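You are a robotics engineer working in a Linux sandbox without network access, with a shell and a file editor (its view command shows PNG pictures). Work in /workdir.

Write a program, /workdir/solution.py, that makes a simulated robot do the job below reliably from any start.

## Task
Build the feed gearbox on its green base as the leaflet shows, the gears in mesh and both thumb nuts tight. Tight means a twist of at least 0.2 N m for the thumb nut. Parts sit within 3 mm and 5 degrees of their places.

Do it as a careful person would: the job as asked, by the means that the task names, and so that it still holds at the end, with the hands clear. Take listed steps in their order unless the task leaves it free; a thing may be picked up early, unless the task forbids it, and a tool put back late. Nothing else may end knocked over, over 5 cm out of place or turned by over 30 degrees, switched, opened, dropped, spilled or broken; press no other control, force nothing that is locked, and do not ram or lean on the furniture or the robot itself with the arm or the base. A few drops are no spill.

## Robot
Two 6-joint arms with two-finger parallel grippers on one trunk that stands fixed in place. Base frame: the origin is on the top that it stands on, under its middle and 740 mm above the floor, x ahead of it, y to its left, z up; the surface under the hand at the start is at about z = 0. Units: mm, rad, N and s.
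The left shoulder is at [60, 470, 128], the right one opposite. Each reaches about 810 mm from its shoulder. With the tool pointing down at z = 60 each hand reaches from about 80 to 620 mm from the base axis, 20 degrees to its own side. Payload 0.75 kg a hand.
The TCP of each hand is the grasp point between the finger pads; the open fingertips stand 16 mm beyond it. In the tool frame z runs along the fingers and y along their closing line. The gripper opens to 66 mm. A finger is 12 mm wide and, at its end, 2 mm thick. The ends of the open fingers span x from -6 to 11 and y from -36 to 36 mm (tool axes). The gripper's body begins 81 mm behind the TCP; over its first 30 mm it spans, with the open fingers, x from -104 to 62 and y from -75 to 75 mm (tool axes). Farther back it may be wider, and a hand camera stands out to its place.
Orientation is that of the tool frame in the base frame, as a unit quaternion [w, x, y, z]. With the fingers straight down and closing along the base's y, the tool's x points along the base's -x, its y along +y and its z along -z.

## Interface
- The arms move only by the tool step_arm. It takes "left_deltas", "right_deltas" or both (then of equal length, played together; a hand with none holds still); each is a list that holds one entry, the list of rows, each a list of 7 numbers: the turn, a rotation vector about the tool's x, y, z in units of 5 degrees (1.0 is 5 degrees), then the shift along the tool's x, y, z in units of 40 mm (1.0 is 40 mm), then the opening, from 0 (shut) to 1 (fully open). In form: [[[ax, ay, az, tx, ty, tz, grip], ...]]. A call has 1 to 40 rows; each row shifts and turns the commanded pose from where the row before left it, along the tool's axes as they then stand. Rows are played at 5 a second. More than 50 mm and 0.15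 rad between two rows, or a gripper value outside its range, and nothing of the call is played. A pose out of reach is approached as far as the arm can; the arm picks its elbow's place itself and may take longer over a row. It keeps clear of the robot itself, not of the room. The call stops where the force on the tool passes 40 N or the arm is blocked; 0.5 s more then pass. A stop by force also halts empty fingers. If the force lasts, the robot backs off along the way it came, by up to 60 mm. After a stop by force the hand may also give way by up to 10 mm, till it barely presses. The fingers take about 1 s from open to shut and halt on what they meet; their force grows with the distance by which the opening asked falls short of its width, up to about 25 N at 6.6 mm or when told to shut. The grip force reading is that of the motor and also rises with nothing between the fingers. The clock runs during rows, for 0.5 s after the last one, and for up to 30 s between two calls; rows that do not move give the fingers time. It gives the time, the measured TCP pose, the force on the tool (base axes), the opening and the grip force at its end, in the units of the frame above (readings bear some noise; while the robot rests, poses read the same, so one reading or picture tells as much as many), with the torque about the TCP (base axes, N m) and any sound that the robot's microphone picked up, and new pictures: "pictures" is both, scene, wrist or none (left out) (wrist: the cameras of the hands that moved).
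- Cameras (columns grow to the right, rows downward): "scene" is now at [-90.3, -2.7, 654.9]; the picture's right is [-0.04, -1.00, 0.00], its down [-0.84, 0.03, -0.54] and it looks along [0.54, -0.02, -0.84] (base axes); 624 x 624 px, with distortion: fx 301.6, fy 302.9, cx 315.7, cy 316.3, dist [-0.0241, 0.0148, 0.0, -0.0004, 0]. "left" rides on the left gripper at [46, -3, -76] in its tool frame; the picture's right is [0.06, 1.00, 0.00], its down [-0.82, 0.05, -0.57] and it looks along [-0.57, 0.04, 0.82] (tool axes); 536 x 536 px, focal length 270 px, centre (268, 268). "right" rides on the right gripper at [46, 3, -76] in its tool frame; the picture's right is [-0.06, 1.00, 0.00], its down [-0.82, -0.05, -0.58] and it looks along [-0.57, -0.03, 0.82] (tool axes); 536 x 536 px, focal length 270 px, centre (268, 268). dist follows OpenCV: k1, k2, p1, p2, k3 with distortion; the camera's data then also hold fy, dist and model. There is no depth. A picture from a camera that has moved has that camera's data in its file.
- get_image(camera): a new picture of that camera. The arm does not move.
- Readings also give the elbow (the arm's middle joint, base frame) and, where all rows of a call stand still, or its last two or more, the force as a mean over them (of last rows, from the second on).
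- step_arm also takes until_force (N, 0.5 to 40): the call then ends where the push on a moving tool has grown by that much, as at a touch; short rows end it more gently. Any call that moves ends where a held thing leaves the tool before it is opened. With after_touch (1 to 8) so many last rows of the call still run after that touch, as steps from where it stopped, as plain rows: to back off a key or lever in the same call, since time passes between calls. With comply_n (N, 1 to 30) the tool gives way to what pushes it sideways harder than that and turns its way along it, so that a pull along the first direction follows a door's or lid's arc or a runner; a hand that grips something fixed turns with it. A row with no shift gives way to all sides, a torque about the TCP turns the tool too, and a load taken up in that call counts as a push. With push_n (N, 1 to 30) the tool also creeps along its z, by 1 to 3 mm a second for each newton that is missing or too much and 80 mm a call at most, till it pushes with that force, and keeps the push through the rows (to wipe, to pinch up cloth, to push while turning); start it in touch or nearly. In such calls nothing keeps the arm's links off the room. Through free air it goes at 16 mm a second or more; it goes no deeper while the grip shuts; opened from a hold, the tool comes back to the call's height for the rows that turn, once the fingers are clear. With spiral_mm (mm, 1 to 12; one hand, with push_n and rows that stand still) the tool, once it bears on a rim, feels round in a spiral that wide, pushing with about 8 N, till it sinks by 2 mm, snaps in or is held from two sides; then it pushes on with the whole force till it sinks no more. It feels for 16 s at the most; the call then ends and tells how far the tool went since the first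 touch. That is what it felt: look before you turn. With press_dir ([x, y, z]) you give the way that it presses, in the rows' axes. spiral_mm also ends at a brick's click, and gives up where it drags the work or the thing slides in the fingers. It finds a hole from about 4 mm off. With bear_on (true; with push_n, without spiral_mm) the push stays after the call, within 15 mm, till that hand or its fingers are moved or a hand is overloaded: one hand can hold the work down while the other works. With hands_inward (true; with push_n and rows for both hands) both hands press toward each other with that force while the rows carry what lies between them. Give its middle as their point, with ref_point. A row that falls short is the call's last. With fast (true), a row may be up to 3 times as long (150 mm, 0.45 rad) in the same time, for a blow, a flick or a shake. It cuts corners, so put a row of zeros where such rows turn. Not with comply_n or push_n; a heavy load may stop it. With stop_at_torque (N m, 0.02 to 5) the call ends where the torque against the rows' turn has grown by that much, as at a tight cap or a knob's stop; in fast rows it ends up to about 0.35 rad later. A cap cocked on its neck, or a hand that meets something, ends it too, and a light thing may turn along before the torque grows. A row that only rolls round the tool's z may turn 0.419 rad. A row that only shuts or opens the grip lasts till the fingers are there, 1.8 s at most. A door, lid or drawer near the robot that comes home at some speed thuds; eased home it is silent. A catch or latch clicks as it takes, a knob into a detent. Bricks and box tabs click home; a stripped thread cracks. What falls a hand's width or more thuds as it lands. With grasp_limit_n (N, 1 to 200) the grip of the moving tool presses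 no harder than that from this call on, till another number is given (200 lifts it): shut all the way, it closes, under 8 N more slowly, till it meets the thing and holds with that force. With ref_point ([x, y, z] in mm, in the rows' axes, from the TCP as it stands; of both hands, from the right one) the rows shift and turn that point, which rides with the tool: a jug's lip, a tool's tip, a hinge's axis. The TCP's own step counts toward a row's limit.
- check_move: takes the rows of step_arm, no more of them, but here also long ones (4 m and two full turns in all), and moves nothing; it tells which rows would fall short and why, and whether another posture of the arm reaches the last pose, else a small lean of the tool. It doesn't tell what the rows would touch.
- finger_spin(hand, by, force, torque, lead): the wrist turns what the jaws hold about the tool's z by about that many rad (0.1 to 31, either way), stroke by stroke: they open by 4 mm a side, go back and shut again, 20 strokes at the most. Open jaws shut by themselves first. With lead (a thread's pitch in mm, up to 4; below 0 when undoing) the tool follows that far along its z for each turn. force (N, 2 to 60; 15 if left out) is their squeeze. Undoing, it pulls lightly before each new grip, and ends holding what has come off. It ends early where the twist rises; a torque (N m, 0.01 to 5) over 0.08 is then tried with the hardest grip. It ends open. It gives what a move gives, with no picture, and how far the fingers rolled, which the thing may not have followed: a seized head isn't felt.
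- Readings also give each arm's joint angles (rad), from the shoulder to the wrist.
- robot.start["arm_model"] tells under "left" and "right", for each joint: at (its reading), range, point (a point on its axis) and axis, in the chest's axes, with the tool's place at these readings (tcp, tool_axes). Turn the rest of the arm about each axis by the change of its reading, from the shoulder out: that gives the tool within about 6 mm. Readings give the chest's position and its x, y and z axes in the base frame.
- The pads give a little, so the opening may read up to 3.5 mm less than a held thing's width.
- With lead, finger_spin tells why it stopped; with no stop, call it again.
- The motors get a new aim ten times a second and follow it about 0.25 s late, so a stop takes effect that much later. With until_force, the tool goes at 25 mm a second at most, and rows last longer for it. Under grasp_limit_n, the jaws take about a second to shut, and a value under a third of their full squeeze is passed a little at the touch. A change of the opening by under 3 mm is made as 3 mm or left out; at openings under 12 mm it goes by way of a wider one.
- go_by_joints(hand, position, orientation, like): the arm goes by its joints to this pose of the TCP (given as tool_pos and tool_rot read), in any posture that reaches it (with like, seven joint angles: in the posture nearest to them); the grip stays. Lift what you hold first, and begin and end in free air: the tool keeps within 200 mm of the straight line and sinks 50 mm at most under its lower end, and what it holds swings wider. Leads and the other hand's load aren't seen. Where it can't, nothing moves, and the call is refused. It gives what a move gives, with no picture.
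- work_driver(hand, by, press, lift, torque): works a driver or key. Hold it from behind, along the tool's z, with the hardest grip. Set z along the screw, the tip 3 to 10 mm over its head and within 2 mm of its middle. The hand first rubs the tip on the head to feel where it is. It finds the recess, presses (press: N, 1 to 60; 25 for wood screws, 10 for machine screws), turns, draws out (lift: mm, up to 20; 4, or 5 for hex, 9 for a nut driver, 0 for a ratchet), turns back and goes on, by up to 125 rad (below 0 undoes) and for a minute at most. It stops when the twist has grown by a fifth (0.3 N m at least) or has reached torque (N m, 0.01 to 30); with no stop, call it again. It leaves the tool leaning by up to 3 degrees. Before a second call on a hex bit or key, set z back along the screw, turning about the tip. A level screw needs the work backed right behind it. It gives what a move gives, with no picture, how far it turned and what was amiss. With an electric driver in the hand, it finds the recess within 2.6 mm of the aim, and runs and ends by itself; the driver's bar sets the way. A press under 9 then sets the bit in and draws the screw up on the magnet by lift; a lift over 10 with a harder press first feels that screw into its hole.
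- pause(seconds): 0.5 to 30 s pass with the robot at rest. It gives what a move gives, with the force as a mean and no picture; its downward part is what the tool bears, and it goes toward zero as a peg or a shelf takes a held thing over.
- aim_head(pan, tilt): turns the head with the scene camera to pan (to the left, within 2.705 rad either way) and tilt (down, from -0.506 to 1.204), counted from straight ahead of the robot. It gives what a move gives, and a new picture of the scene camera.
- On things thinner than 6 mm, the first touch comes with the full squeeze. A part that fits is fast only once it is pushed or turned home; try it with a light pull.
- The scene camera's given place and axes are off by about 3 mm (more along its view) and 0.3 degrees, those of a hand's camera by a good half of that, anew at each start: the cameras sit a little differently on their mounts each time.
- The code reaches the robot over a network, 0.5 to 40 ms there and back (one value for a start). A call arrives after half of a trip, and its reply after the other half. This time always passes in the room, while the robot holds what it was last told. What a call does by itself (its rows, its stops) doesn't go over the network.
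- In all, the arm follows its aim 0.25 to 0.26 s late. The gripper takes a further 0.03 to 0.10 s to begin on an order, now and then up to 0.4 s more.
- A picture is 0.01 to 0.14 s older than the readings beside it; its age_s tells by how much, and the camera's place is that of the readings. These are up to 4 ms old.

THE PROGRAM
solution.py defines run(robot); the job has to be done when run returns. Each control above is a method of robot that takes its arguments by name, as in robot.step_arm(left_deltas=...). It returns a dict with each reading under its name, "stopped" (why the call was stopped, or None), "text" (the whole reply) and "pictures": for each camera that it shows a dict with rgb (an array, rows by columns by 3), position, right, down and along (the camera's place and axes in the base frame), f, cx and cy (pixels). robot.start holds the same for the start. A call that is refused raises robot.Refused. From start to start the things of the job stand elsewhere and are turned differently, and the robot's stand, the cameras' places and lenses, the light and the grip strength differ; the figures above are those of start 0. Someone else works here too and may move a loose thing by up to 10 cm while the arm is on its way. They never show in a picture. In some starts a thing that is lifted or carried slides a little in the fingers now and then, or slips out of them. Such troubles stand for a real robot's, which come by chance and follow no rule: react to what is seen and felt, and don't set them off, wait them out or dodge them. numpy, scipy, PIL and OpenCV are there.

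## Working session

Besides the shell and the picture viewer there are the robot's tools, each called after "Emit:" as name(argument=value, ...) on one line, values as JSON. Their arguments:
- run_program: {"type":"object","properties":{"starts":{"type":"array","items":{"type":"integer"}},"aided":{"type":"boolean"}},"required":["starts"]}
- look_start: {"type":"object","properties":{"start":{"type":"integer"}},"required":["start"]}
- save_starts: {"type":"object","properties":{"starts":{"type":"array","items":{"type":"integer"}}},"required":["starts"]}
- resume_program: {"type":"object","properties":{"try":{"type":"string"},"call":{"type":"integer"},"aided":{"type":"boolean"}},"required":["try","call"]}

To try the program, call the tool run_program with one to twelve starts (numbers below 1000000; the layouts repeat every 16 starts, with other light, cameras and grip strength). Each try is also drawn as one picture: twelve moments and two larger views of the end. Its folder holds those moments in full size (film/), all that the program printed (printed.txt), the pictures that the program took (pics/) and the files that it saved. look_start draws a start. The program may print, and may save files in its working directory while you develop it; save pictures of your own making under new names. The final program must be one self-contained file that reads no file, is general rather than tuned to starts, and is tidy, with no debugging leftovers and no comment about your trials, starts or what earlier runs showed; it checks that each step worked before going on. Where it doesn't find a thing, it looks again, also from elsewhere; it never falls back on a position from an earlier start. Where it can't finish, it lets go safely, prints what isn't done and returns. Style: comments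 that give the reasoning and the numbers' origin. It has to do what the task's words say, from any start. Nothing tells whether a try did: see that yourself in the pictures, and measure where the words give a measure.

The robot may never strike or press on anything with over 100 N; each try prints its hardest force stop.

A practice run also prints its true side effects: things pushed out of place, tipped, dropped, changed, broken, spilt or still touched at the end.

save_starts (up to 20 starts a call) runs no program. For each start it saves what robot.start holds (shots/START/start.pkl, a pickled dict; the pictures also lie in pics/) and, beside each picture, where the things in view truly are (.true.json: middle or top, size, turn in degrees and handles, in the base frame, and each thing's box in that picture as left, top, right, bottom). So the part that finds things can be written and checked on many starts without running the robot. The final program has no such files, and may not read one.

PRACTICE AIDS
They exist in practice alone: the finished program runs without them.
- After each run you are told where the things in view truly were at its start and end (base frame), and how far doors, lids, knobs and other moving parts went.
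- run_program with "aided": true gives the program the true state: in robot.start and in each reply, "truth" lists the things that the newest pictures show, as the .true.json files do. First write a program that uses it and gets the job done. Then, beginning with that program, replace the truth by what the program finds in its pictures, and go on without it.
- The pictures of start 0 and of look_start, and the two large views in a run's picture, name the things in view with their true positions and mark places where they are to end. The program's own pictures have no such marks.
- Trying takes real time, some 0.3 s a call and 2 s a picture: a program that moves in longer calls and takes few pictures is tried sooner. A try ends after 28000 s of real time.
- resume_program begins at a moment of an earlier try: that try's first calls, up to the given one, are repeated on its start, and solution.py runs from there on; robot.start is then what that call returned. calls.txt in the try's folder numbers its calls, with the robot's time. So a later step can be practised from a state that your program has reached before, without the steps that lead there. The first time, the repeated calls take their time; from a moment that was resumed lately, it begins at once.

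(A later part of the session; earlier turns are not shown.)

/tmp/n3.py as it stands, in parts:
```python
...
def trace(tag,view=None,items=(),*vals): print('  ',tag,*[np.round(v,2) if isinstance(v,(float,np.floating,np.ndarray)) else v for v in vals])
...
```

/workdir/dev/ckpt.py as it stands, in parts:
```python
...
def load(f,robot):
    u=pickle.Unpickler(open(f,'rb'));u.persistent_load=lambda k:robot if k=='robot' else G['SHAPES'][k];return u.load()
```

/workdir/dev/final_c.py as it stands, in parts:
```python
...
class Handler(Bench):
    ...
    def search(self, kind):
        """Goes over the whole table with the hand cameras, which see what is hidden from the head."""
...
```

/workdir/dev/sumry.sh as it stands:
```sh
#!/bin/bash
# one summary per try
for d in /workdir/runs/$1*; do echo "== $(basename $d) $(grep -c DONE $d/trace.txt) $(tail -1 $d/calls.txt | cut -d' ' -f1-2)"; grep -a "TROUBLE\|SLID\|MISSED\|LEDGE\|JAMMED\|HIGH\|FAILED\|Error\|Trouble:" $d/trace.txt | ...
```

Emit:
run_program(starts=[1036,1037,1038,1039,1040,1041,1042,1043,1044,1045,1046,1047])

```text
start 1036: the program ran to its end; ended at 1251 s after 452 calls; force stops 0; side effects: none; picture: runs/056_start1036/film.png
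truly, at the start (base frame, mm): gear shaft middle [271.0, 335.0, 38.0], turned -67.0 degrees; flanged bush middle [212.0, 310.0, 30.0], turned -67.0 degrees; gear shaft middle [293.0, 284.0, 38.0], turned -67.0 degrees; flanged bush middle [234.0, 259.0, 30.0], turned -67.0 degrees; gear shaft middle [315.0, 232.0, 38.0], turned -67.0 degrees; flanged bush middle [256.0, 207.0, 30.0], turned -67.0 degrees; small pinion middle [384.0, -117.0, 13.0], turned -108.0 degrees; double gear middle [265.0, -391.0, 19.0], turned 25.0 degrees; spacer collar middle [279.0, -271.0, 17.0], turned 84.0 degrees; output gear middle [83.0, -306.0, 6.0], turned 106.0 degrees; bearing plate middle [355.0, 38.0, 25.0], turned -116.0 degrees; thumb nut middle [439.0, -257.0, 9.0], turned 140.0 degrees; thumb nut middle [283.0, -193.0, 19.0], turned -51.0 degrees; plate rest middle [355.0, 38.0, 10.0], turned -116.0 degrees; gearbox base middle [230.0, 0.0, 35.0], turned -90.0 degrees; shaft board middle [264.0, 271.0, 10.0], turned -67.0 degrees
truly, at the end (base frame, mm): gear shaft middle [230.0, -41.0, 40.0], turned -108.0 degrees; flanged bush middle [230.0, -41.0, 59.0], turned -90.0 degrees; gear shaft middle [231.0, 40.0, 40.0], turned -98.0 degrees; flanged bush middle [231.0, 40.0, 59.0], turned -90.0 degrees; gear shaft middle [230.0, 0.0, 40.0], turned -106.0 degrees; flanged bush middle [230.0, 0.0, 59.0], turned -90.0 degrees; small pinion middle [231.0, 40.0, 35.0], turned -78.0 degrees; double gear middle [230.0, 0.0, 35.0], turned 14.0 degrees; output gear middle [230.0, -41.0, 42.0], turned 104.0 degrees; bearing plate middle [230.0, -1.0, 54.0], turned -90.0 degrees; thumb nut middle [230.0, -92.0, 68.0], turned -48.0 degrees; thumb nut middle [231.0, 92.0, 68.0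], turned -6.0 degrees; gear board middle [316.0, -278.0, 5.0], turned -103.0 degrees; shaft board middle [263.0, 272.0, 10.0], turned -66.0 degrees
The gearbox is built, with both nuts tight.

start 1037: the program ran to its end; ended at 1324 s after 497 calls; force stops 0; side effects: none; picture: runs/056_start1037/film.png
truly, at the start (base frame, mm): gear shaft middle [304.0, 386.0, 38.0], turned -89.0 degrees; flanged bush middle [240.0, 385.0, 30.0], turned -89.0 degrees; gear shaft middle [305.0, 330.0, 38.0], turned -89.0 degrees; flanged bush middle [241.0, 329.0, 30.0], turned -89.0 degrees; gear shaft middle [306.0, 274.0, 38.0], turned -89.0 degrees; flanged bush middle [242.0, 273.0, 30.0], turned -89.0 degrees; small pinion middle [401.0, -69.0, 13.0], turned -35.0 degrees; double gear middle [406.0, -211.0, 13.0], turned -22.0 degrees; spacer collar middle [25.0, -230.0, 7.0], turned 92.0 degrees; output gear middle [120.0, -113.0, 6.0], turned -58.0 degrees; bearing plate middle [379.0, 109.0, 25.0], turned -79.0 degrees; thumb nut middle [266.0, -237.0, 19.0], turned -62.0 degrees; thumb nut middle [137.0, -317.0, 9.0], turned 114.0 degrees; gear board middle [270.0, -133.0, 5.0], turned -92.0 degrees; gearbox base middle [230.0, 100.0, 35.0], turned -90.0 degrees; plate rest middle [379.0, 109.0, 10.0], turned -79.0 degrees
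truly, at the end (base frame, mm): flanged bush middle [230.0, 59.0, 59.0], turned -134.0 degrees; gear shaft middle [230.0, 140.0, 40.0], turned -122.0 degrees; flanged bush middle [230.0, 140.0, 59.0], turned -105.0 degrees; flanged bush middle [230.0, 100.0, 59.0], turned -92.0 degrees; small pinion middle [230.0, 140.0, 35.0], turned -53.0 degrees; double gear middle [230.0, 100.0, 35.0], turned 14.0 degrees; output gear middle [229.0, 60.0, 42.0], turned -64.0 degrees; bearing plate middle [230.0, 99.0, 54.0], turned -90.0 degrees; thumb nut middle [230.0, 192.0, 68.0], turned 128.0 degrees; thumb nut middle [230.0, 8.0, 68.0], turned -135.0 degrees; shaft board middle [272.0, 331.0, 10.0], turned -89.0 degrees; gear board middle [270.0, -133.0, 5.0], turned -92.0 degrees; gearbox base middle [230.0, 100.0, 35.0], turned -90.0 degrees; plate rest middle [378.0, 109.0, 10.0], turned -79.0 degrees
The gearbox is built, with both nuts tight.

start 1038: the program ran to its end; ended at 1345 s after 457 calls; force stops 0; side effects: none; picture: runs/056_start1038/film.png
truly, at the start (base frame, mm): gear shaft middle [202.0, 223.0, 38.0], turned -94.0 degrees; flanged bush middle [138.0, 226.0, 30.0], turned -94.0 degrees; gear shaft middle [198.0, 167.0, 38.0], turned -94.0 degrees; flanged bush middle [134.0, 171.0, 30.0], turned -94.0 degrees; gear shaft middle [195.0, 111.0, 38.0], turned -94.0 degrees; flanged bush middle [131.0, 115.0, 30.0], turned -94.0 degrees; small pinion middle [473.0, -302.0, 13.0], turned -167.0 degrees; double gear middle [315.0, -353.0, 23.0], turned 49.0 degrees; spacer collar middle [375.0, -266.0, 7.0], turned -129.0 degrees; output gear middle [10.0, -169.0, 6.0], turned -125.0 degrees; bearing plate middle [352.0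, -63.0, 25.0], turned -112.0 degrees; thumb nut middle [193.0, -474.0, 9.0], turned 73.0 degrees; thumb nut middle [387.0, -326.0, 9.0], turned 178.0 degrees; plate rest middle [352.0, -63.0, 10.0], turned -112.0 degrees; leaflet middle [573.0, -12.0, 133.0], turned -103.0 degrees; gearbox base middle [230.0, -100.0, 35.0], turned -90.0 degrees
truly, at the end (base frame, mm): gear shaft middle [230.0, -141.0, 40.0], turned -175.0 degrees; flanged bush middle [229.0, -141.0, 59.0], turned 45.0 degrees; gear shaft middle [228.0, -61.0, 40.0], turned -104.0 degrees; flanged bush middle [228.0, -61.0, 59.0], turned 158.0 degrees; gear shaft middle [229.0, -101.0, 40.0], turned -108.0 degrees; flanged bush middle [229.0, -101.0, 59.0], turned -119.0 degrees; small pinion middle [228.0, -61.0, 35.0], turned -93.0 degrees; double gear middle [229.0, -101.0, 35.0], turned 93.0 degrees; output gear middle [230.0, -141.0, 42.0], turned -160.0 degrees; bearing plate middle [229.0, -101.0, 54.0], turned -89.0 degrees; thumb nut middle [231.0, -193.0, 68.0], turned -112.0 degrees; thumb nut middle [227.0, -9.0, 68.0], turned -5.0 degrees; gear board middle [260.0, -350.0, 5.0], turned -90.0 degrees; shaft board middle [166.0, 170.0, 10.0], turned -93.0 degrees; gearbox base middle [229.0, -101.0, 35.0], turned -89.0 degrees
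Trouble with the pinion: it slipped out of the fingers.
The gearbox is built, with both nuts tight.

start 1039: the program ran to its end; ended at 1345 s after 476 calls; force stops 0; side effects: none; picture: runs/056_start1039/film.png
truly, at the start (base frame, mm): gear shaft middle [322.0, 316.0, 38.0], turned -121.0 degrees; flanged bush middle [267.0, 349.0, 30.0], turned -121.0 degrees; gear shaft middle [293.0, 268.0, 38.0], turned -121.0 degrees; flanged bush middle [238.0, 301.0, 30.0], turned -121.0 degrees; gear shaft middle [264.0, 220.0, 38.0], turned -121.0 degrees; flanged bush middle [209.0, 253.0, 30.0], turned -121.0 degrees; small pinion middle [367.0, 73.0, 13.0], turned -164.0 degrees; double gear middle [322.0, -144.0, 13.0], turned -171.0 degrees; spacer collar middle [236.0, -395.0, 7.0], turned -151.0 degrees; output gear middle [276.0, -258.0, 6.0], turned 160.0 degrees; bearing plate middle [285.0, 41.0, 25.0], turned -91.0 degrees; thumb nut middle [179.0, -195.0, 19.0], turned 95.0 degrees; thumb nut middle [109.0, -140.0, 19.0], turned -8.0 degrees; leaflet middle [527.0, 29.0, 133.0], turned -86.0 degrees; plate rest middle [285.0, 41.0, 10.0], turned -91.0 degrees; shaft board middle [266.0, 285.0, 10.0], turned -121.0 degrees
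truly, at the end (base frame, mm): gear shaft middle [180.0, 10.0, 40.0], turned -169.0 degrees; flanged bush middle [180.0, 10.0, 59.0], turned -165.0 degrees; gear shaft middle [180.0, 90.0, 40.0], turned -150.0 degrees; flanged bush middle [180.0, 90.0, 59.0], turned -165.0 degrees; gear shaft middle [180.0, 50.0, 40.0], turned -153.0 degrees; flanged bush middle [180.0, 50.0, 59.0], turned -135.0 degrees; small pinion middle [180.0, 90.0, 35.0], turned 179.0 degrees; double gear middle [180.0, 50.0, 35.0], turned -166.0 degrees; output gear middle [180.0, 10.0, 42.0], turned -161.0 degrees; bearing plate middle [180.0, 50.0, 54.0], turned -90.0 degrees; thumb nut middle [180.0, -42.0, 68.0], turned -137.0 degrees; thumb nut middle [181.0, 142.0, 68.0], turned 168.0 degrees; shaft board middle [265.0, 285.0, 10.0], turned -121.0 degrees; gear board middle [128.0, -219.0, 5.0], turned -92.0 degrees
The gearbox is built, with both nuts tight.

start 1040: the program ran to its end; ended at 1259 s after 478 calls; force stops 0; side effects: none; picture: runs/056_start1040/film.png
truly, at the start (base frame, mm): gear shaft middle [275.0, 387.0, 38.0], turned -94.0 degrees; flanged bush middle [212.0, 391.0, 30.0], turned -94.0 degrees; gear shaft middle [271.0, 331.0, 38.0], turned -94.0 degrees; flanged bush middle [207.0, 336.0, 30.0], turned -94.0 degrees; gear shaft middle [267.0, 275.0, 38.0], turned -94.0 degrees; flanged bush middle [203.0, 280.0, 30.0], turned -94.0 degrees; small pinion middle [436.0, -158.0, 13.0], turned 101.0 degrees; double gear middle [312.0, -93.0, 13.0], turned 164.0 degrees; spacer collar middle [338.0, 18.0, 7.0], turned -95.0 degrees; output gear middle [76.0, -319.0, 6.0], turned 130.0 degrees; bearing plate middle [244.0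, 114.0, 25.0], turned -93.0 degrees; thumb nut middle [381.0, -123.0, 9.0], turned 14.0 degrees; thumb nut middle [315.0, -220.0, 9.0], turned 147.0 degrees; leaflet middle [473.0, 192.0, 133.0], turned -89.0 degrees; plate rest middle [244.0, 114.0, 10.0], turned -93.0 degrees; gear board middle [160.0, -150.0, 5.0], turned -90.0 degrees
truly, at the end (base frame, mm): gear shaft middle [130.0, 59.0, 40.0], turned -152.0 degrees; flanged bush middle [130.0, 59.0, 59.0], turned -151.0 degrees; gear shaft middle [130.0, 140.0, 40.0], turned -131.0 degrees; flanged bush middle [130.0, 140.0, 59.0], turned -140.0 degrees; gear shaft middle [130.0, 100.0, 40.0], turned -120.0 degrees; flanged bush middle [130.0, 100.0, 59.0], turned -120.0 degrees; small pinion middle [130.0, 140.0, 35.0], turned 154.0 degrees; double gear middle [130.0, 99.0, 35.0], turned -165.0 degrees; output gear middle [130.0, 60.0, 42.0], turned -7.0 degrees; bearing plate middle [130.0, 100.0, 54.0], turned -90.0 degrees; thumb nut middle [131.0, 192.0, 68.0], turned 115.0 degrees; thumb nut middle [130.0, 8.0, 68.0], turned -140.0 degrees; shaft board middle [239.0, 333.0, 10.0], turned -94.0 degrees; leaflet middle [473.0, 192.0, 133.0], turned -89.0 degrees; gear board middle [160.0, -150.0, 5.0], turned -90.0 degrees; plate rest middle [244.0, 114.0, 10.0], turned -93.0 degrees
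The gearbox is built, with both nuts tight.

start 1041: the program ran to its end; ended at 1372 s after 483 calls; force stops 0; side effects: none; picture: runs/056_start1041/film.png
truly, at the start (base frame, mm): gear shaft middle [120.0, 312.0, 38.0], turned -63.0 degrees; flanged bush middle [64.0, 282.0, 30.0], turned -63.0 degrees; gear shaft middle [146.0, 262.0, 38.0], turned -63.0 degrees; flanged bush middle [89.0, 232.0, 30.0], turned -63.0 degrees; gear shaft middle [172.0, 212.0, 38.0], turned -63.0 degrees; flanged bush middle [115.0, 183.0, 30.0], turned -63.0 degrees; small pinion middle [315.0, -76.0, 13.0], turned 118.0 degrees; double gear middle [87.0, -241.0, 13.0], turned 165.0 degrees; spacer collar middle [201.0, -403.0, 7.0], turned -177.0 degrees; output gear middle [384.0, -289.0, 6.0], turned 33.0 degrees; bearing plate middle [359.0, 88.0, 25.0], turned -113.0 degrees; thumb nut middle [280.0, -209.0, 19.0], turned 171.0 degrees; thumb nut middle [246.0, -318.0, 19.0], turned -70.0 degrees; plate rest middle [359.0, 88.0, 10.0], turned -113.0 degrees; gearbox base middle [230.0, 0.0, 35.0], turned -90.0 degrees; gear board middle [271.0, -253.0, 5.0], turned -92.0 degrees
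truly, at the end (base frame, mm): gear shaft middle [230.0, -40.0, 40.0], turned 30.0 degrees; flanged bush middle [230.0, 40.0, 59.0], turned -30.0 degrees; gear shaft middle [230.0, 40.0, 40.0], turned -59.0 degrees; flanged bush middle [230.0, 0.0, 59.0], turned -60.0 degrees; gear shaft middle [230.0, 0.0, 40.0], turned -60.0 degrees; flanged bush middle [230.0, -41.0, 59.0], turned -68.0 degrees; small pinion middle [230.0, 40.0, 35.0], turned 173.0 degrees; double gear middle [230.0, 0.0, 35.0], turned 142.0 degrees; output gear middle [230.0, -40.0, 42.0], turned 76.0 degrees; bearing plate middle [230.0, 0.0, 54.0], turned -90.0 degrees; thumb nut middle [230.0, 92.0, 68.0], turned -154.0 degrees; thumb nut middle [230.0, -92.0, 68.0], turned 71.0 degrees; gear board middle [271.0, -253.0, 5.0], turned -92.0 degrees; shaft board middle [118.0, 248.0, 10.0], turned -63.0 degrees; plate rest middle [359.0, 88.0, 10.0], turned -113.0 degrees
Trouble with the pinion: it slipped out of the fingers.
Trouble with the bush: it slipped out of the fingers.
Trouble with the nut: it slipped out of the fingers.
The gearbox is built, with both nuts tight.

start 1042: the program ran to its end; ended at 1260 s after 437 calls; force stops 0; side effects: none; picture: runs/056_start1042/film.png
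truly, at the start (base frame, mm): gear shaft middle [354.0, 368.0, 38.0], turned -125.0 degrees; flanged bush middle [302.0, 405.0, 30.0], turned -125.0 degrees; gear shaft middle [322.0, 323.0, 38.0], turned -125.0 degrees; flanged bush middle [270.0, 359.0, 30.0], turned -125.0 degrees; gear shaft middle [289.0, 277.0, 38.0], turned -125.0 degrees; flanged bush middle [237.0, 314.0, 30.0], turned -125.0 degrees; small pinion middle [161.0, -291.0, 13.0], turned 157.0 degrees; double gear middle [219.0, -125.0, 23.0], turned 91.0 degrees; spacer collar middle [401.0, -142.0, 7.0], turned -88.0 degrees; output gear middle [274.0, -350.0, 6.0], turned -134.0 degrees; bearing plate middle [344.0, 99.0, 25.0], turned -109.0 degrees; thumb nut middle [293.0, -158.0, 19.0], turned 174.0 degrees; thumb nut middle [93.0, 25.0, 9.0], turned 27.0 degrees; gear board middle [281.0, -154.0, 5.0], turned -94.0 degrees; leaflet middle [574.0, -27.0, 133.0], turned -104.0 degrees; plate rest middle [344.0, 99.0, 10.0], turned -109.0 degrees
truly, at the end (base frame, mm): gear shaft middle [229.0, 60.0, 40.0], turned -166.0 degrees; flanged bush middle [229.0, 59.0, 59.0], turned 179.0 degrees; gear shaft middle [230.0, 140.0, 40.0], turned -151.0 degrees; flanged bush middle [230.0, 140.0, 59.0], turned -149.0 degrees; gear shaft middle [230.0, 100.0, 40.0], turned -151.0 degrees; flanged bush middle [230.0, 100.0, 59.0], turned -146.0 degrees; small pinion middle [230.0, 140.0, 35.0], turned 62.0 degrees; double gear middle [230.0, 100.0, 35.0], turned 90.0 degrees; output gear middle [230.0, 60.0, 42.0], turned -90.0 degrees; bearing plate middle [229.0, 100.0, 54.0], turned -90.0 degrees; thumb nut middle [229.0, 8.0, 68.0], turned -37.0 degrees; thumb nut middle [230.0, 192.0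, 68.0], turned 64.0 degrees; shaft board middle [295.0, 341.0, 10.0], turned -125.0 degrees; gear board middle [281.0, -154.0, 5.0], turned -94.0 degrees; gearbox base middle [230.0, 100.0, 35.0], turned -90.0 degrees; plate rest middle [344.0, 99.0, 10.0], turned -109.0 degrees
The gearbox is built, with both nuts tight.

start 1043: the program ran to its end; ended at 1168 s after 394 calls; force stops 0; side effects: none; picture: runs/056_start1043/film.png
truly, at the start (base frame, mm): gear shaft middle [267.0, 330.0, 38.0], turned -59.0 degrees; flanged bush middle [212.0, 297.0, 30.0], turned -59.0 degrees; gear shaft middle [296.0, 282.0, 38.0], turned -59.0 degrees; flanged bush middle [241.0, 249.0, 30.0], turned -59.0 degrees; gear shaft middle [325.0, 234.0, 38.0], turned -59.0 degrees; flanged bush middle [270.0, 201.0, 30.0], turned -59.0 degrees; small pinion middle [140.0, -341.0, 13.0], turned 128.0 degrees; double gear middle [409.0, -342.0, 13.0], turned 121.0 degrees; spacer collar middle [288.0, -288.0, 17.0], turned -6.0 degrees; output gear middle [111.0, -239.0, 6.0], turned 67.0 degrees; bearing plate middle [336.0, -12.0, 25.0], turned -83.0 degrees; thumb nut middle [322.0, -151.0, 19.0], turned 85.0 degrees; thumb nut middle [420.0, -101.0, 9.0], turned -92.0 degrees; plate rest middle [336.0, -12.0, 10.0], turned -83.0 degrees; gearbox base middle [230.0, 0.0, 35.0], turned -90.0 degrees; leaflet middle [560.0, -31.0, 133.0], turned -94.0 degrees
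truly, at the end (base frame, mm): gear shaft middle [230.0, -41.0, 40.0], turned -93.0 degrees; flanged bush middle [230.0, -40.0, 59.0], turned -74.0 degrees; gear shaft middle [231.0, 40.0, 40.0], turned -90.0 degrees; flanged bush middle [231.0, 40.0, 59.0], turned -75.0 degrees; gear shaft middle [230.0, 0.0, 40.0], turned -76.0 degrees; flanged bush middle [230.0, 0.0, 59.0], turned -75.0 degrees; small pinion middle [231.0, 40.0, 35.0], turned -127.0 degrees; double gear middle [231.0, 0.0, 35.0], turned -167.0 degrees; output gear middle [230.0, -40.0, 42.0], turned 48.0 degrees; bearing plate middle [230.0, 0.0, 54.0], turned -90.0 degrees; thumb nut middle [231.0, 92.0, 68.0], turned 123.0 degrees; thumb nut middle [230.0, -92.0, 68.0], turned 14.0 degrees; shaft board middle [267.0, 266.0, 10.0], turned -59.0 degrees; gear board middle [256.0, -250.0, 5.0], turned -91.0 degrees
The gearbox is built, with both nuts tight.

start 1044: the program ran to its end; ended at 1185 s after 422 calls; force stops 0; side effects: none; picture: runs/056_start1044/film.png
truly, at the start (base frame, mm): gear shaft middle [320.0, 406.0, 38.0], turned -70.0 degrees; flanged bush middle [260.0, 384.0, 30.0], turned -70.0 degrees; gear shaft middle [339.0, 353.0, 38.0], turned -70.0 degrees; flanged bush middle [279.0, 331.0, 30.0], turned -70.0 degrees; gear shaft middle [358.0, 300.0, 38.0], turned -70.0 degrees; flanged bush middle [298.0, 279.0, 30.0], turned -70.0 degrees; small pinion middle [193.0, -246.0, 23.0], turned -95.0 degrees; double gear middle [407.0, -164.0, 13.0], turned 145.0 degrees; spacer collar middle [94.0, -102.0, 7.0], turned 20.0 degrees; output gear middle [393.0, -307.0, 6.0], turned -23.0 degrees; bearing plate middle [383.0, 56.0, 25.0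], turned -95.0 degrees; thumb nut middle [274.0, -234.0, 19.0], turned 122.0 degrees; thumb nut middle [186.0, -169.0, 19.0], turned -155.0 degrees; gear board middle [260.0, -150.0, 5.0], turned -90.0 degrees; gearbox base middle [230.0, 100.0, 35.0], turned -90.0 degrees; plate rest middle [383.0, 56.0, 10.0], turned -95.0 degrees
truly, at the end (base frame, mm): gear shaft middle [230.0, 59.0, 40.0], turned -120.0 degrees; flanged bush middle [230.0, 59.0, 59.0], turned -105.0 degrees; gear shaft middle [230.0, 140.0, 40.0], turned -107.0 degrees; flanged bush middle [230.0, 140.0, 59.0], turned -106.0 degrees; gear shaft middle [230.0, 100.0, 40.0], turned -105.0 degrees; flanged bush middle [230.0, 100.0, 59.0], turned -91.0 degrees; small pinion middle [230.0, 140.0, 35.0], turned -159.0 degrees; double gear middle [230.0, 100.0, 35.0], turned 169.0 degrees; output gear middle [230.0, 59.0, 42.0], turned 21.0 degrees; bearing plate middle [230.0, 99.0, 54.0], turned -90.0 degrees; thumb nut middle [230.0, 8.0, 68.0], turned -87.0 degrees; thumb nut middle [230.0, 192.0, 68.0], turned -132.0 degrees; shaft board middle [307.0, 342.0, 10.0], turned -70.0 degrees; gear board middle [260.0, -150.0, 5.0], turned -90.0 degrees; leaflet middle [560.0, 185.0, 133.0], turned -96.0 degrees; gearbox base middle [230.0, 100.0, 35.0], turned -90.0 degrees
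The gearbox is built, with both nuts tight.

start 1045: the program ran to its end; ended at 1327 s after 465 calls; force stops 0; side effects: none; picture: runs/056_start1045/film.png
truly, at the start (base frame, mm): gear shaft middle [288.0, 329.0, 38.0], turned -84.0 degrees; flanged bush middle [224.0, 323.0, 30.0], turned -84.0 degrees; gear shaft middle [293.0, 274.0, 38.0], turned -84.0 degrees; flanged bush middle [229.0, 268.0, 30.0], turned -84.0 degrees; gear shaft middle [298.0, 218.0, 38.0], turned -84.0 degrees; flanged bush middle [235.0, 212.0, 30.0], turned -84.0 degrees; small pinion middle [374.0, 204.0, 13.0], turned -109.0 degrees; double gear middle [72.0, -327.0, 13.0], turned -11.0 degrees; spacer collar middle [330.0, -269.0, 17.0], turned 139.0 degrees; output gear middle [75.0, -113.0, 6.0], turned 44.0 degrees; bearing plate middle [377.0, -6.0, 25.0], turned -90.0 degrees; thumb nut middle [448.0, -114.0, 9.0], turned -129.0 degrees; thumb nut middle [418.0, -292.0, 9.0], turned 136.0 degrees; plate rest middle [377.0, -6.0, 10.0], turned -90.0 degrees; shaft board middle [261.0, 271.0, 10.0], turned -84.0 degrees; gearbox base middle [230.0, 0.0, 35.0], turned -90.0 degrees
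truly, at the end (base frame, mm): flanged bush middle [230.0, -40.0, 59.0], turned -120.0 degrees; gear shaft middle [230.0, 40.0, 40.0], turned -104.0 degrees; flanged bush middle [230.0, 40.0, 59.0], turned -105.0 degrees; flanged bush middle [230.0, 0.0, 59.0], turned -90.0 degrees; small pinion middle [230.0, 40.0, 35.0], turned -123.0 degrees; double gear middle [230.0, 0.0, 35.0], turned -170.0 degrees; output gear middle [230.0, -40.0, 42.0], turned 147.0 degrees; bearing plate middle [230.0, 0.0, 54.0], turned -90.0 degrees; thumb nut middle [230.0, 92.0, 68.0], turned -121.0 degrees; thumb nut middle [230.0, -92.0, 68.0], turned -64.0 degrees; shaft board middle [261.0, 271.0, 10.0], turned -84.0 degrees; gear board middle [260.0, -250.0, 5.0], turned -90.0 degrees
Trouble with the plate: it slipped out of the fingers.
The gearbox is built, with both nuts tight.

start 1046: the program ran to its end; ended at 1183 s after 408 calls; force stops 0; side effects: none; picture: runs/056_start1046/film.png
truly, at the start (base frame, mm): gear shaft middle [327.0, 213.0, 38.0], turned -92.0 degrees; flanged bush middle [263.0, 216.0, 30.0], turned -92.0 degrees; gear shaft middle [325.0, 157.0, 38.0], turned -92.0 degrees; flanged bush middle [261.0, 160.0, 30.0], turned -92.0 degrees; gear shaft middle [323.0, 101.0, 38.0], turned -92.0 degrees; flanged bush middle [259.0, 104.0, 30.0], turned -92.0 degrees; small pinion middle [263.0, -276.0, 23.0], turned 99.0 degrees; double gear middle [166.0, -271.0, 19.0], turned -19.0 degrees; spacer collar middle [211.0, -352.0, 17.0], turned 2.0 degrees; output gear middle [239.0, -440.0, 16.0], turned -126.0 degrees; bearing plate middle [343.0, -77.0, 25.0], turned -80.0 degrees; thumb nut middle [365.0, -302.0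, 9.0], turned 32.0 degrees; thumb nut middle [413.0, -484.0, 9.0], turned -98.0 degrees; gear board middle [260.0, -350.0, 5.0], turned -90.0 degrees; shaft board middle [293.0, 158.0, 10.0], turned -92.0 degrees; leaflet middle [513.0, -155.0, 133.0], turned -91.0 degrees
truly, at the end (base frame, mm): gear shaft middle [230.0, -141.0, 40.0], turned -120.0 degrees; flanged bush middle [230.0, -141.0, 59.0], turned 31.0 degrees; gear shaft middle [229.0, -60.0, 40.0], turned -119.0 degrees; flanged bush middle [229.0, -60.0, 59.0], turned 136.0 degrees; gear shaft middle [230.0, -100.0, 40.0], turned -104.0 degrees; flanged bush middle [229.0, -100.0, 59.0], turned 121.0 degrees; small pinion middle [229.0, -60.0, 35.0], turned 108.0 degrees; double gear middle [230.0, -100.0, 35.0], turned 40.0 degrees; output gear middle [230.0, -141.0, 42.0], turned -76.0 degrees; bearing plate middle [229.0, -101.0, 54.0], turned -90.0 degrees; thumb nut middle [229.0, -8.0, 68.0], turned 135.0 degrees; thumb nut middle [230.0, -192.0, 68.0], turned 98.0 degrees; gear board middle [260.0, -350.0, 5.0], turned -90.0 degrees; shaft board middle [292.0, 159.0, 10.0], turned -92.0 degrees; leaflet middle [513.0, -155.0, 133.0], turned -91.0 degrees; gearbox base middle [230.0, -100.0, 35.0], turned -90.0 degrees
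The gearbox is built, with both nuts tight.

start 1047: the program ran to its end; ended at 1220 s after 424 calls; force stops 0; side effects: none; picture: runs/056_start1047/film.png
truly, at the start (base frame, mm): gear shaft middle [215.0, 268.0, 38.0], turned -115.0 degrees; flanged bush middle [157.0, 295.0, 30.0], turned -115.0 degrees; gear shaft middle [192.0, 217.0, 38.0], turned -115.0 degrees; flanged bush middle [134.0, 244.0, 30.0], turned -115.0 degrees; gear shaft middle [168.0, 167.0, 38.0], turned -115.0 degrees; flanged bush middle [110.0, 194.0, 30.0], turned -115.0 degrees; small pinion middle [423.0, -116.0, 13.0], turned -101.0 degrees; double gear middle [209.0, -323.0, 23.0], turned -138.0 degrees; spacer collar middle [230.0, -240.0, 17.0], turned 82.0 degrees; output gear middle [388.0, -293.0, 6.0], turned -1.0 degrees; bearing plate middle [346.0, 8.0, 25.0], turned -100.0 degrees; thumb nut middle [379.0, -204.0, 9.0], turned -6.0 degrees; thumb nut middle [370.0, -353.0, 9.0], turned -105.0 degrees; plate rest middle [346.0, 8.0, 10.0], turned -100.0 degrees; gear board middle [260.0, -250.0, 5.0], turned -90.0 degrees; gearbox base middle [230.0, 0.0, 35.0], turned -90.0 degrees
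truly, at the end (base frame, mm): gear shaft middle [230.0, -40.0, 40.0], turned -135.0 degrees; flanged bush middle [230.0, -40.0, 59.0], turned -135.0 degrees; gear shaft middle [230.0, 40.0, 40.0], turned -125.0 degrees; flanged bush middle [230.0, 40.0, 59.0], turned -120.0 degrees; gear shaft middle [230.0, 0.0, 40.0], turned -121.0 degrees; flanged bush middle [230.0, 0.0, 59.0], turned -105.0 degrees; small pinion middle [230.0, 40.0, 35.0], turned -94.0 degrees; double gear middle [230.0, 0.0, 35.0], turned -116.0 degrees; output gear middle [230.0, -40.0, 42.0], turned 36.0 degrees; bearing plate middle [230.0, 0.0, 54.0], turned -90.0 degrees; thumb nut middle [230.0, 92.0, 68.0], turned 31.0 degrees; thumb nut middle [230.0, -92.0, 68.0], turned 69.0 degrees; gear board middle [260.0, -250.0, 5.0], turned -90.0 degrees; shaft board middle [162.0, 232.0, 10.0], turned -115.0 degrees
The gearbox is built, with both nuts tight.
```

```bash
cd /workdir; cp dev/final_c.py solution.py; dev/sumry.sh 056 120 6; python3 - <<'E'
import glob,re,json
for d in sorted(glob.glob('/workdir/runs/056_*')):
    L=open(d+'/trace.txt',errors='ignore').read().split('\n')
    tw=[float(re.search(r'\] (\S+)',l)[1]) for l in L if ' nut seen ' in l]
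    print(d[-4:],'twists',[t for t in tw if t>0.08],'surveys',sum(' survey ' in l for l in L),'aside',sum('set aside' in l for l in L),'nudge',sum(' nudge ' in l for l in L),'short',sum('SHORT' in l for l in L),'min released',min(float(l.split()[3]) for l in L if ' released ' in l and 'suspects' not in ' '.join(L[max(L.index(l)-3,0):L.index(l)])))
for f in glob.glob('/workdir/shots/12/pics/*scene*.true.json')+glob.glob('/workdir/shots/12/*scene*.true.json'):
    t=json.load(open(f));t=t if isinstance(t,list) else t.get('things',t)
    print([x for x in t if 'gear board' in str(x)])
E
```

```text
== 056_start1036 1 452 1251.4
101 c133 MISSED 
109 c141 MISSED 
138 c175 HIGH 
228 c296 MISSED 
== 056_start1037 1 497 1324.3
052 c69 MISSED 
126 c174 MISSED 
291 c400 MISSED 
== 056_start1038 1 457 1345.0
078 c104 TROUBLE it slipped out of the fingers
197 c256 HIGH 
== 056_start1039 1 476 1345.0
167 c206 LEDGE 
170 c208 LEDGE 
173 c210 LEDGE 
174 c212 hold bush 0.18 0.39 SLID [-3.99 -0.07 19.46 -0.2 -0.72 -0.03] 22.30 
185 c226 hold bush 0.60 0.63 SLID [-1.08 -0.09 2.59 -0.03 -0.65 0.39] 22.30 
== 056_start1040 1 478 1258.9
066 c88 MISSED 
086 c110 hold pinion 0.19 0.68 SLID [ 1.15 -0.17 2.21 0.67 -0.18 1.46] 18.70 
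092 c119 MISSED 
200 c254 HIGH 
== 056_start1041 1 483 1371.7
066 c83 MISSED 
085 c102 TROUBLE it slipped out of the fingers
098 c119 hold pinion 0.58 0.71 SLID [ 0.39 0.08 3.11 0.24 -0.01 0.84] 18.90 
163 c204 TROUBLE it slipped out of the fingers
224 c273 MISSED 
306 c397 TROUBLE it slipped out of the fingers
== 056_start1042 1 437 1260.2
151 c204 LEDGE 
154 c206 LEDGE 
== 056_start1043 1 394 1167.5
== 056_start1044 1 422 1184.6
== 056_start1045 1 465 1327.0
061 c91 hold double gear 0.78 0.81 SLID [ 0.18 0.2 3. -0.45 2.12 0.56] 31.00 
086 c121 MISSED 
088 c123 hold pinion 0.58 0.74 SLID [-0.52 0.03 -0.85 1.1 9.24 -3.61] 18.70 
138 c187 TROUBLE it slipped out of the fingers
195 c259 hold bush 0.69 0.72 SLID [-0.15 -0.03 2.38 -0.2 -0.49 0.04] 22.80 
202 c265 MISSED 
== 056_start1046 1 408 1182.5
== 056_start1047 1 424 1219.8
207 c272 MISSED 
1036 twists [0.31, 0.3] surveys 14 aside 1 nudge 0 short 0 min released 0.57
1037 twists [0.23, 0.34, 0.3] surveys 14 aside 1 nudge 0 short 0 min released 0.66
1038 twists [0.29, 0.29] surveys 18 aside 1 nudge 1 short 1 min released 0.6
1039 twists [0.3, 0.17, 0.12, 0.35] surveys 16 aside 2 nudge 0 short 0 min released 0.51
1040 twists [0.32, 0.29] surveys 14 aside 1 nudge 0 short 0 min released 0.7
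1041 twists [0.25, 0.34, 0.3] surveys 18 aside 1 nudge 0 short 3 min released 0.65
1042 twists [0.34, 0.3] surveys 14 aside 1 nudge 0 short 0 min released 0.57
1043 twists [0.3, 0.32] surveys 14 aside 1 nudge 0 short 0 min released 0.67
1044 twists [0.24, 0.3, 0.34] surveys 14 aside 1 nudge 0 short 0 min released 0.7
1045 twists [0.34, 0.3] surveys 15 aside 1 nudge 0 short 1 min released 0.69
1046 twists [0.25, 0.26, 0.28] surveys 13 aside 0 nudge 0 short 0 min released 0.62
1047 twists [0.31, 0.3] surveys 14 aside 1 nudge 0 short 0 min released 0.66
[{'name': 'gear board', 'centre': [316.0, -278.0, 5.0], 'size': [210.0, 150.0, 10.0], 'yaw': -103.0, 'tilt': 0, 'foot_top_z': [0.0, 10.0], 'box': [367, 257, 448, 315]}]
```

```bash
cd /workdir; ls; ls dev src; wc -l solution.py src/*.py; cat dev/build.py; diff -rq dev/src_c src
```

```text
dev
final.py
pics
runs
shots
solution.py
src
start0
dev:
__pycache__
aid.py
build.py
ckpt.py
drop.py
dry.py
ev.py
fake.py
final_a.py
final_b.py
final_c.py
full.py
late.py
lib.py
mkres.sh
mktruth.py
mont.py
nutlab.py
res.py
res2.py
s1.py
src_a
src_b
src_c
sub.py
sumry.sh
tr.py
truth.pkl
xl.py

src:
p1_geometry.py
p2_vision.py
p3_parts.py
p4_arm.py
p5_room.py
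p6_survey.py
p7_bench.py
p8_grips.py
p9_handling.py
pa_build.py
  2390 solution.py
   265 src/p1_geometry.py
   204 src/p2_vision.py
   107 src/p3_parts.py
   352 src/p4_arm.py
   104 src/p5_room.py
   129 src/p6_survey.py
   214 src/p7_bench.py
   134 src/p8_grips.py
   462 src/p9_handling.py
   466 src/pa_build.py
  4827 total
"""Concatenates src/p*.py without the development traces."""
import glob,re,sys,ast
text=''.join(open(f).read() for f in sorted(glob.glob('/workdir/src/p*.py')))
tree=ast.parse(text);lines=text.split('\n');drop=set()
for n in ast.walk(tree):
    if isinstance(n,ast.Expr) and isinstance(n.value,ast.Call) and getattr(n.value.func,'id','').startswith('trace'):
        drop|=set(range(n.lineno-1,n.end_lineno))
out='\n'.join(l for k,l in enumerate(lines) if k not in drop and not l.endswith('# trace'))
ast.parse(out);assert 'trace' not in out and 'truly(' not in out
open(sys.argv[1] if len(sys.argv)>1 else '/workdir/final.py','w').write(out)
print(len(out.split('\n')),'lines; longest',max(map(len,out.split('\n'))))
Files dev/src_c/p5_room.py and src/p5_room.py differ
Files dev/src_c/p9_handling.py and src/p9_handling.py differ
Files dev/src_c/pa_build.py and src/pa_build.py differ
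```

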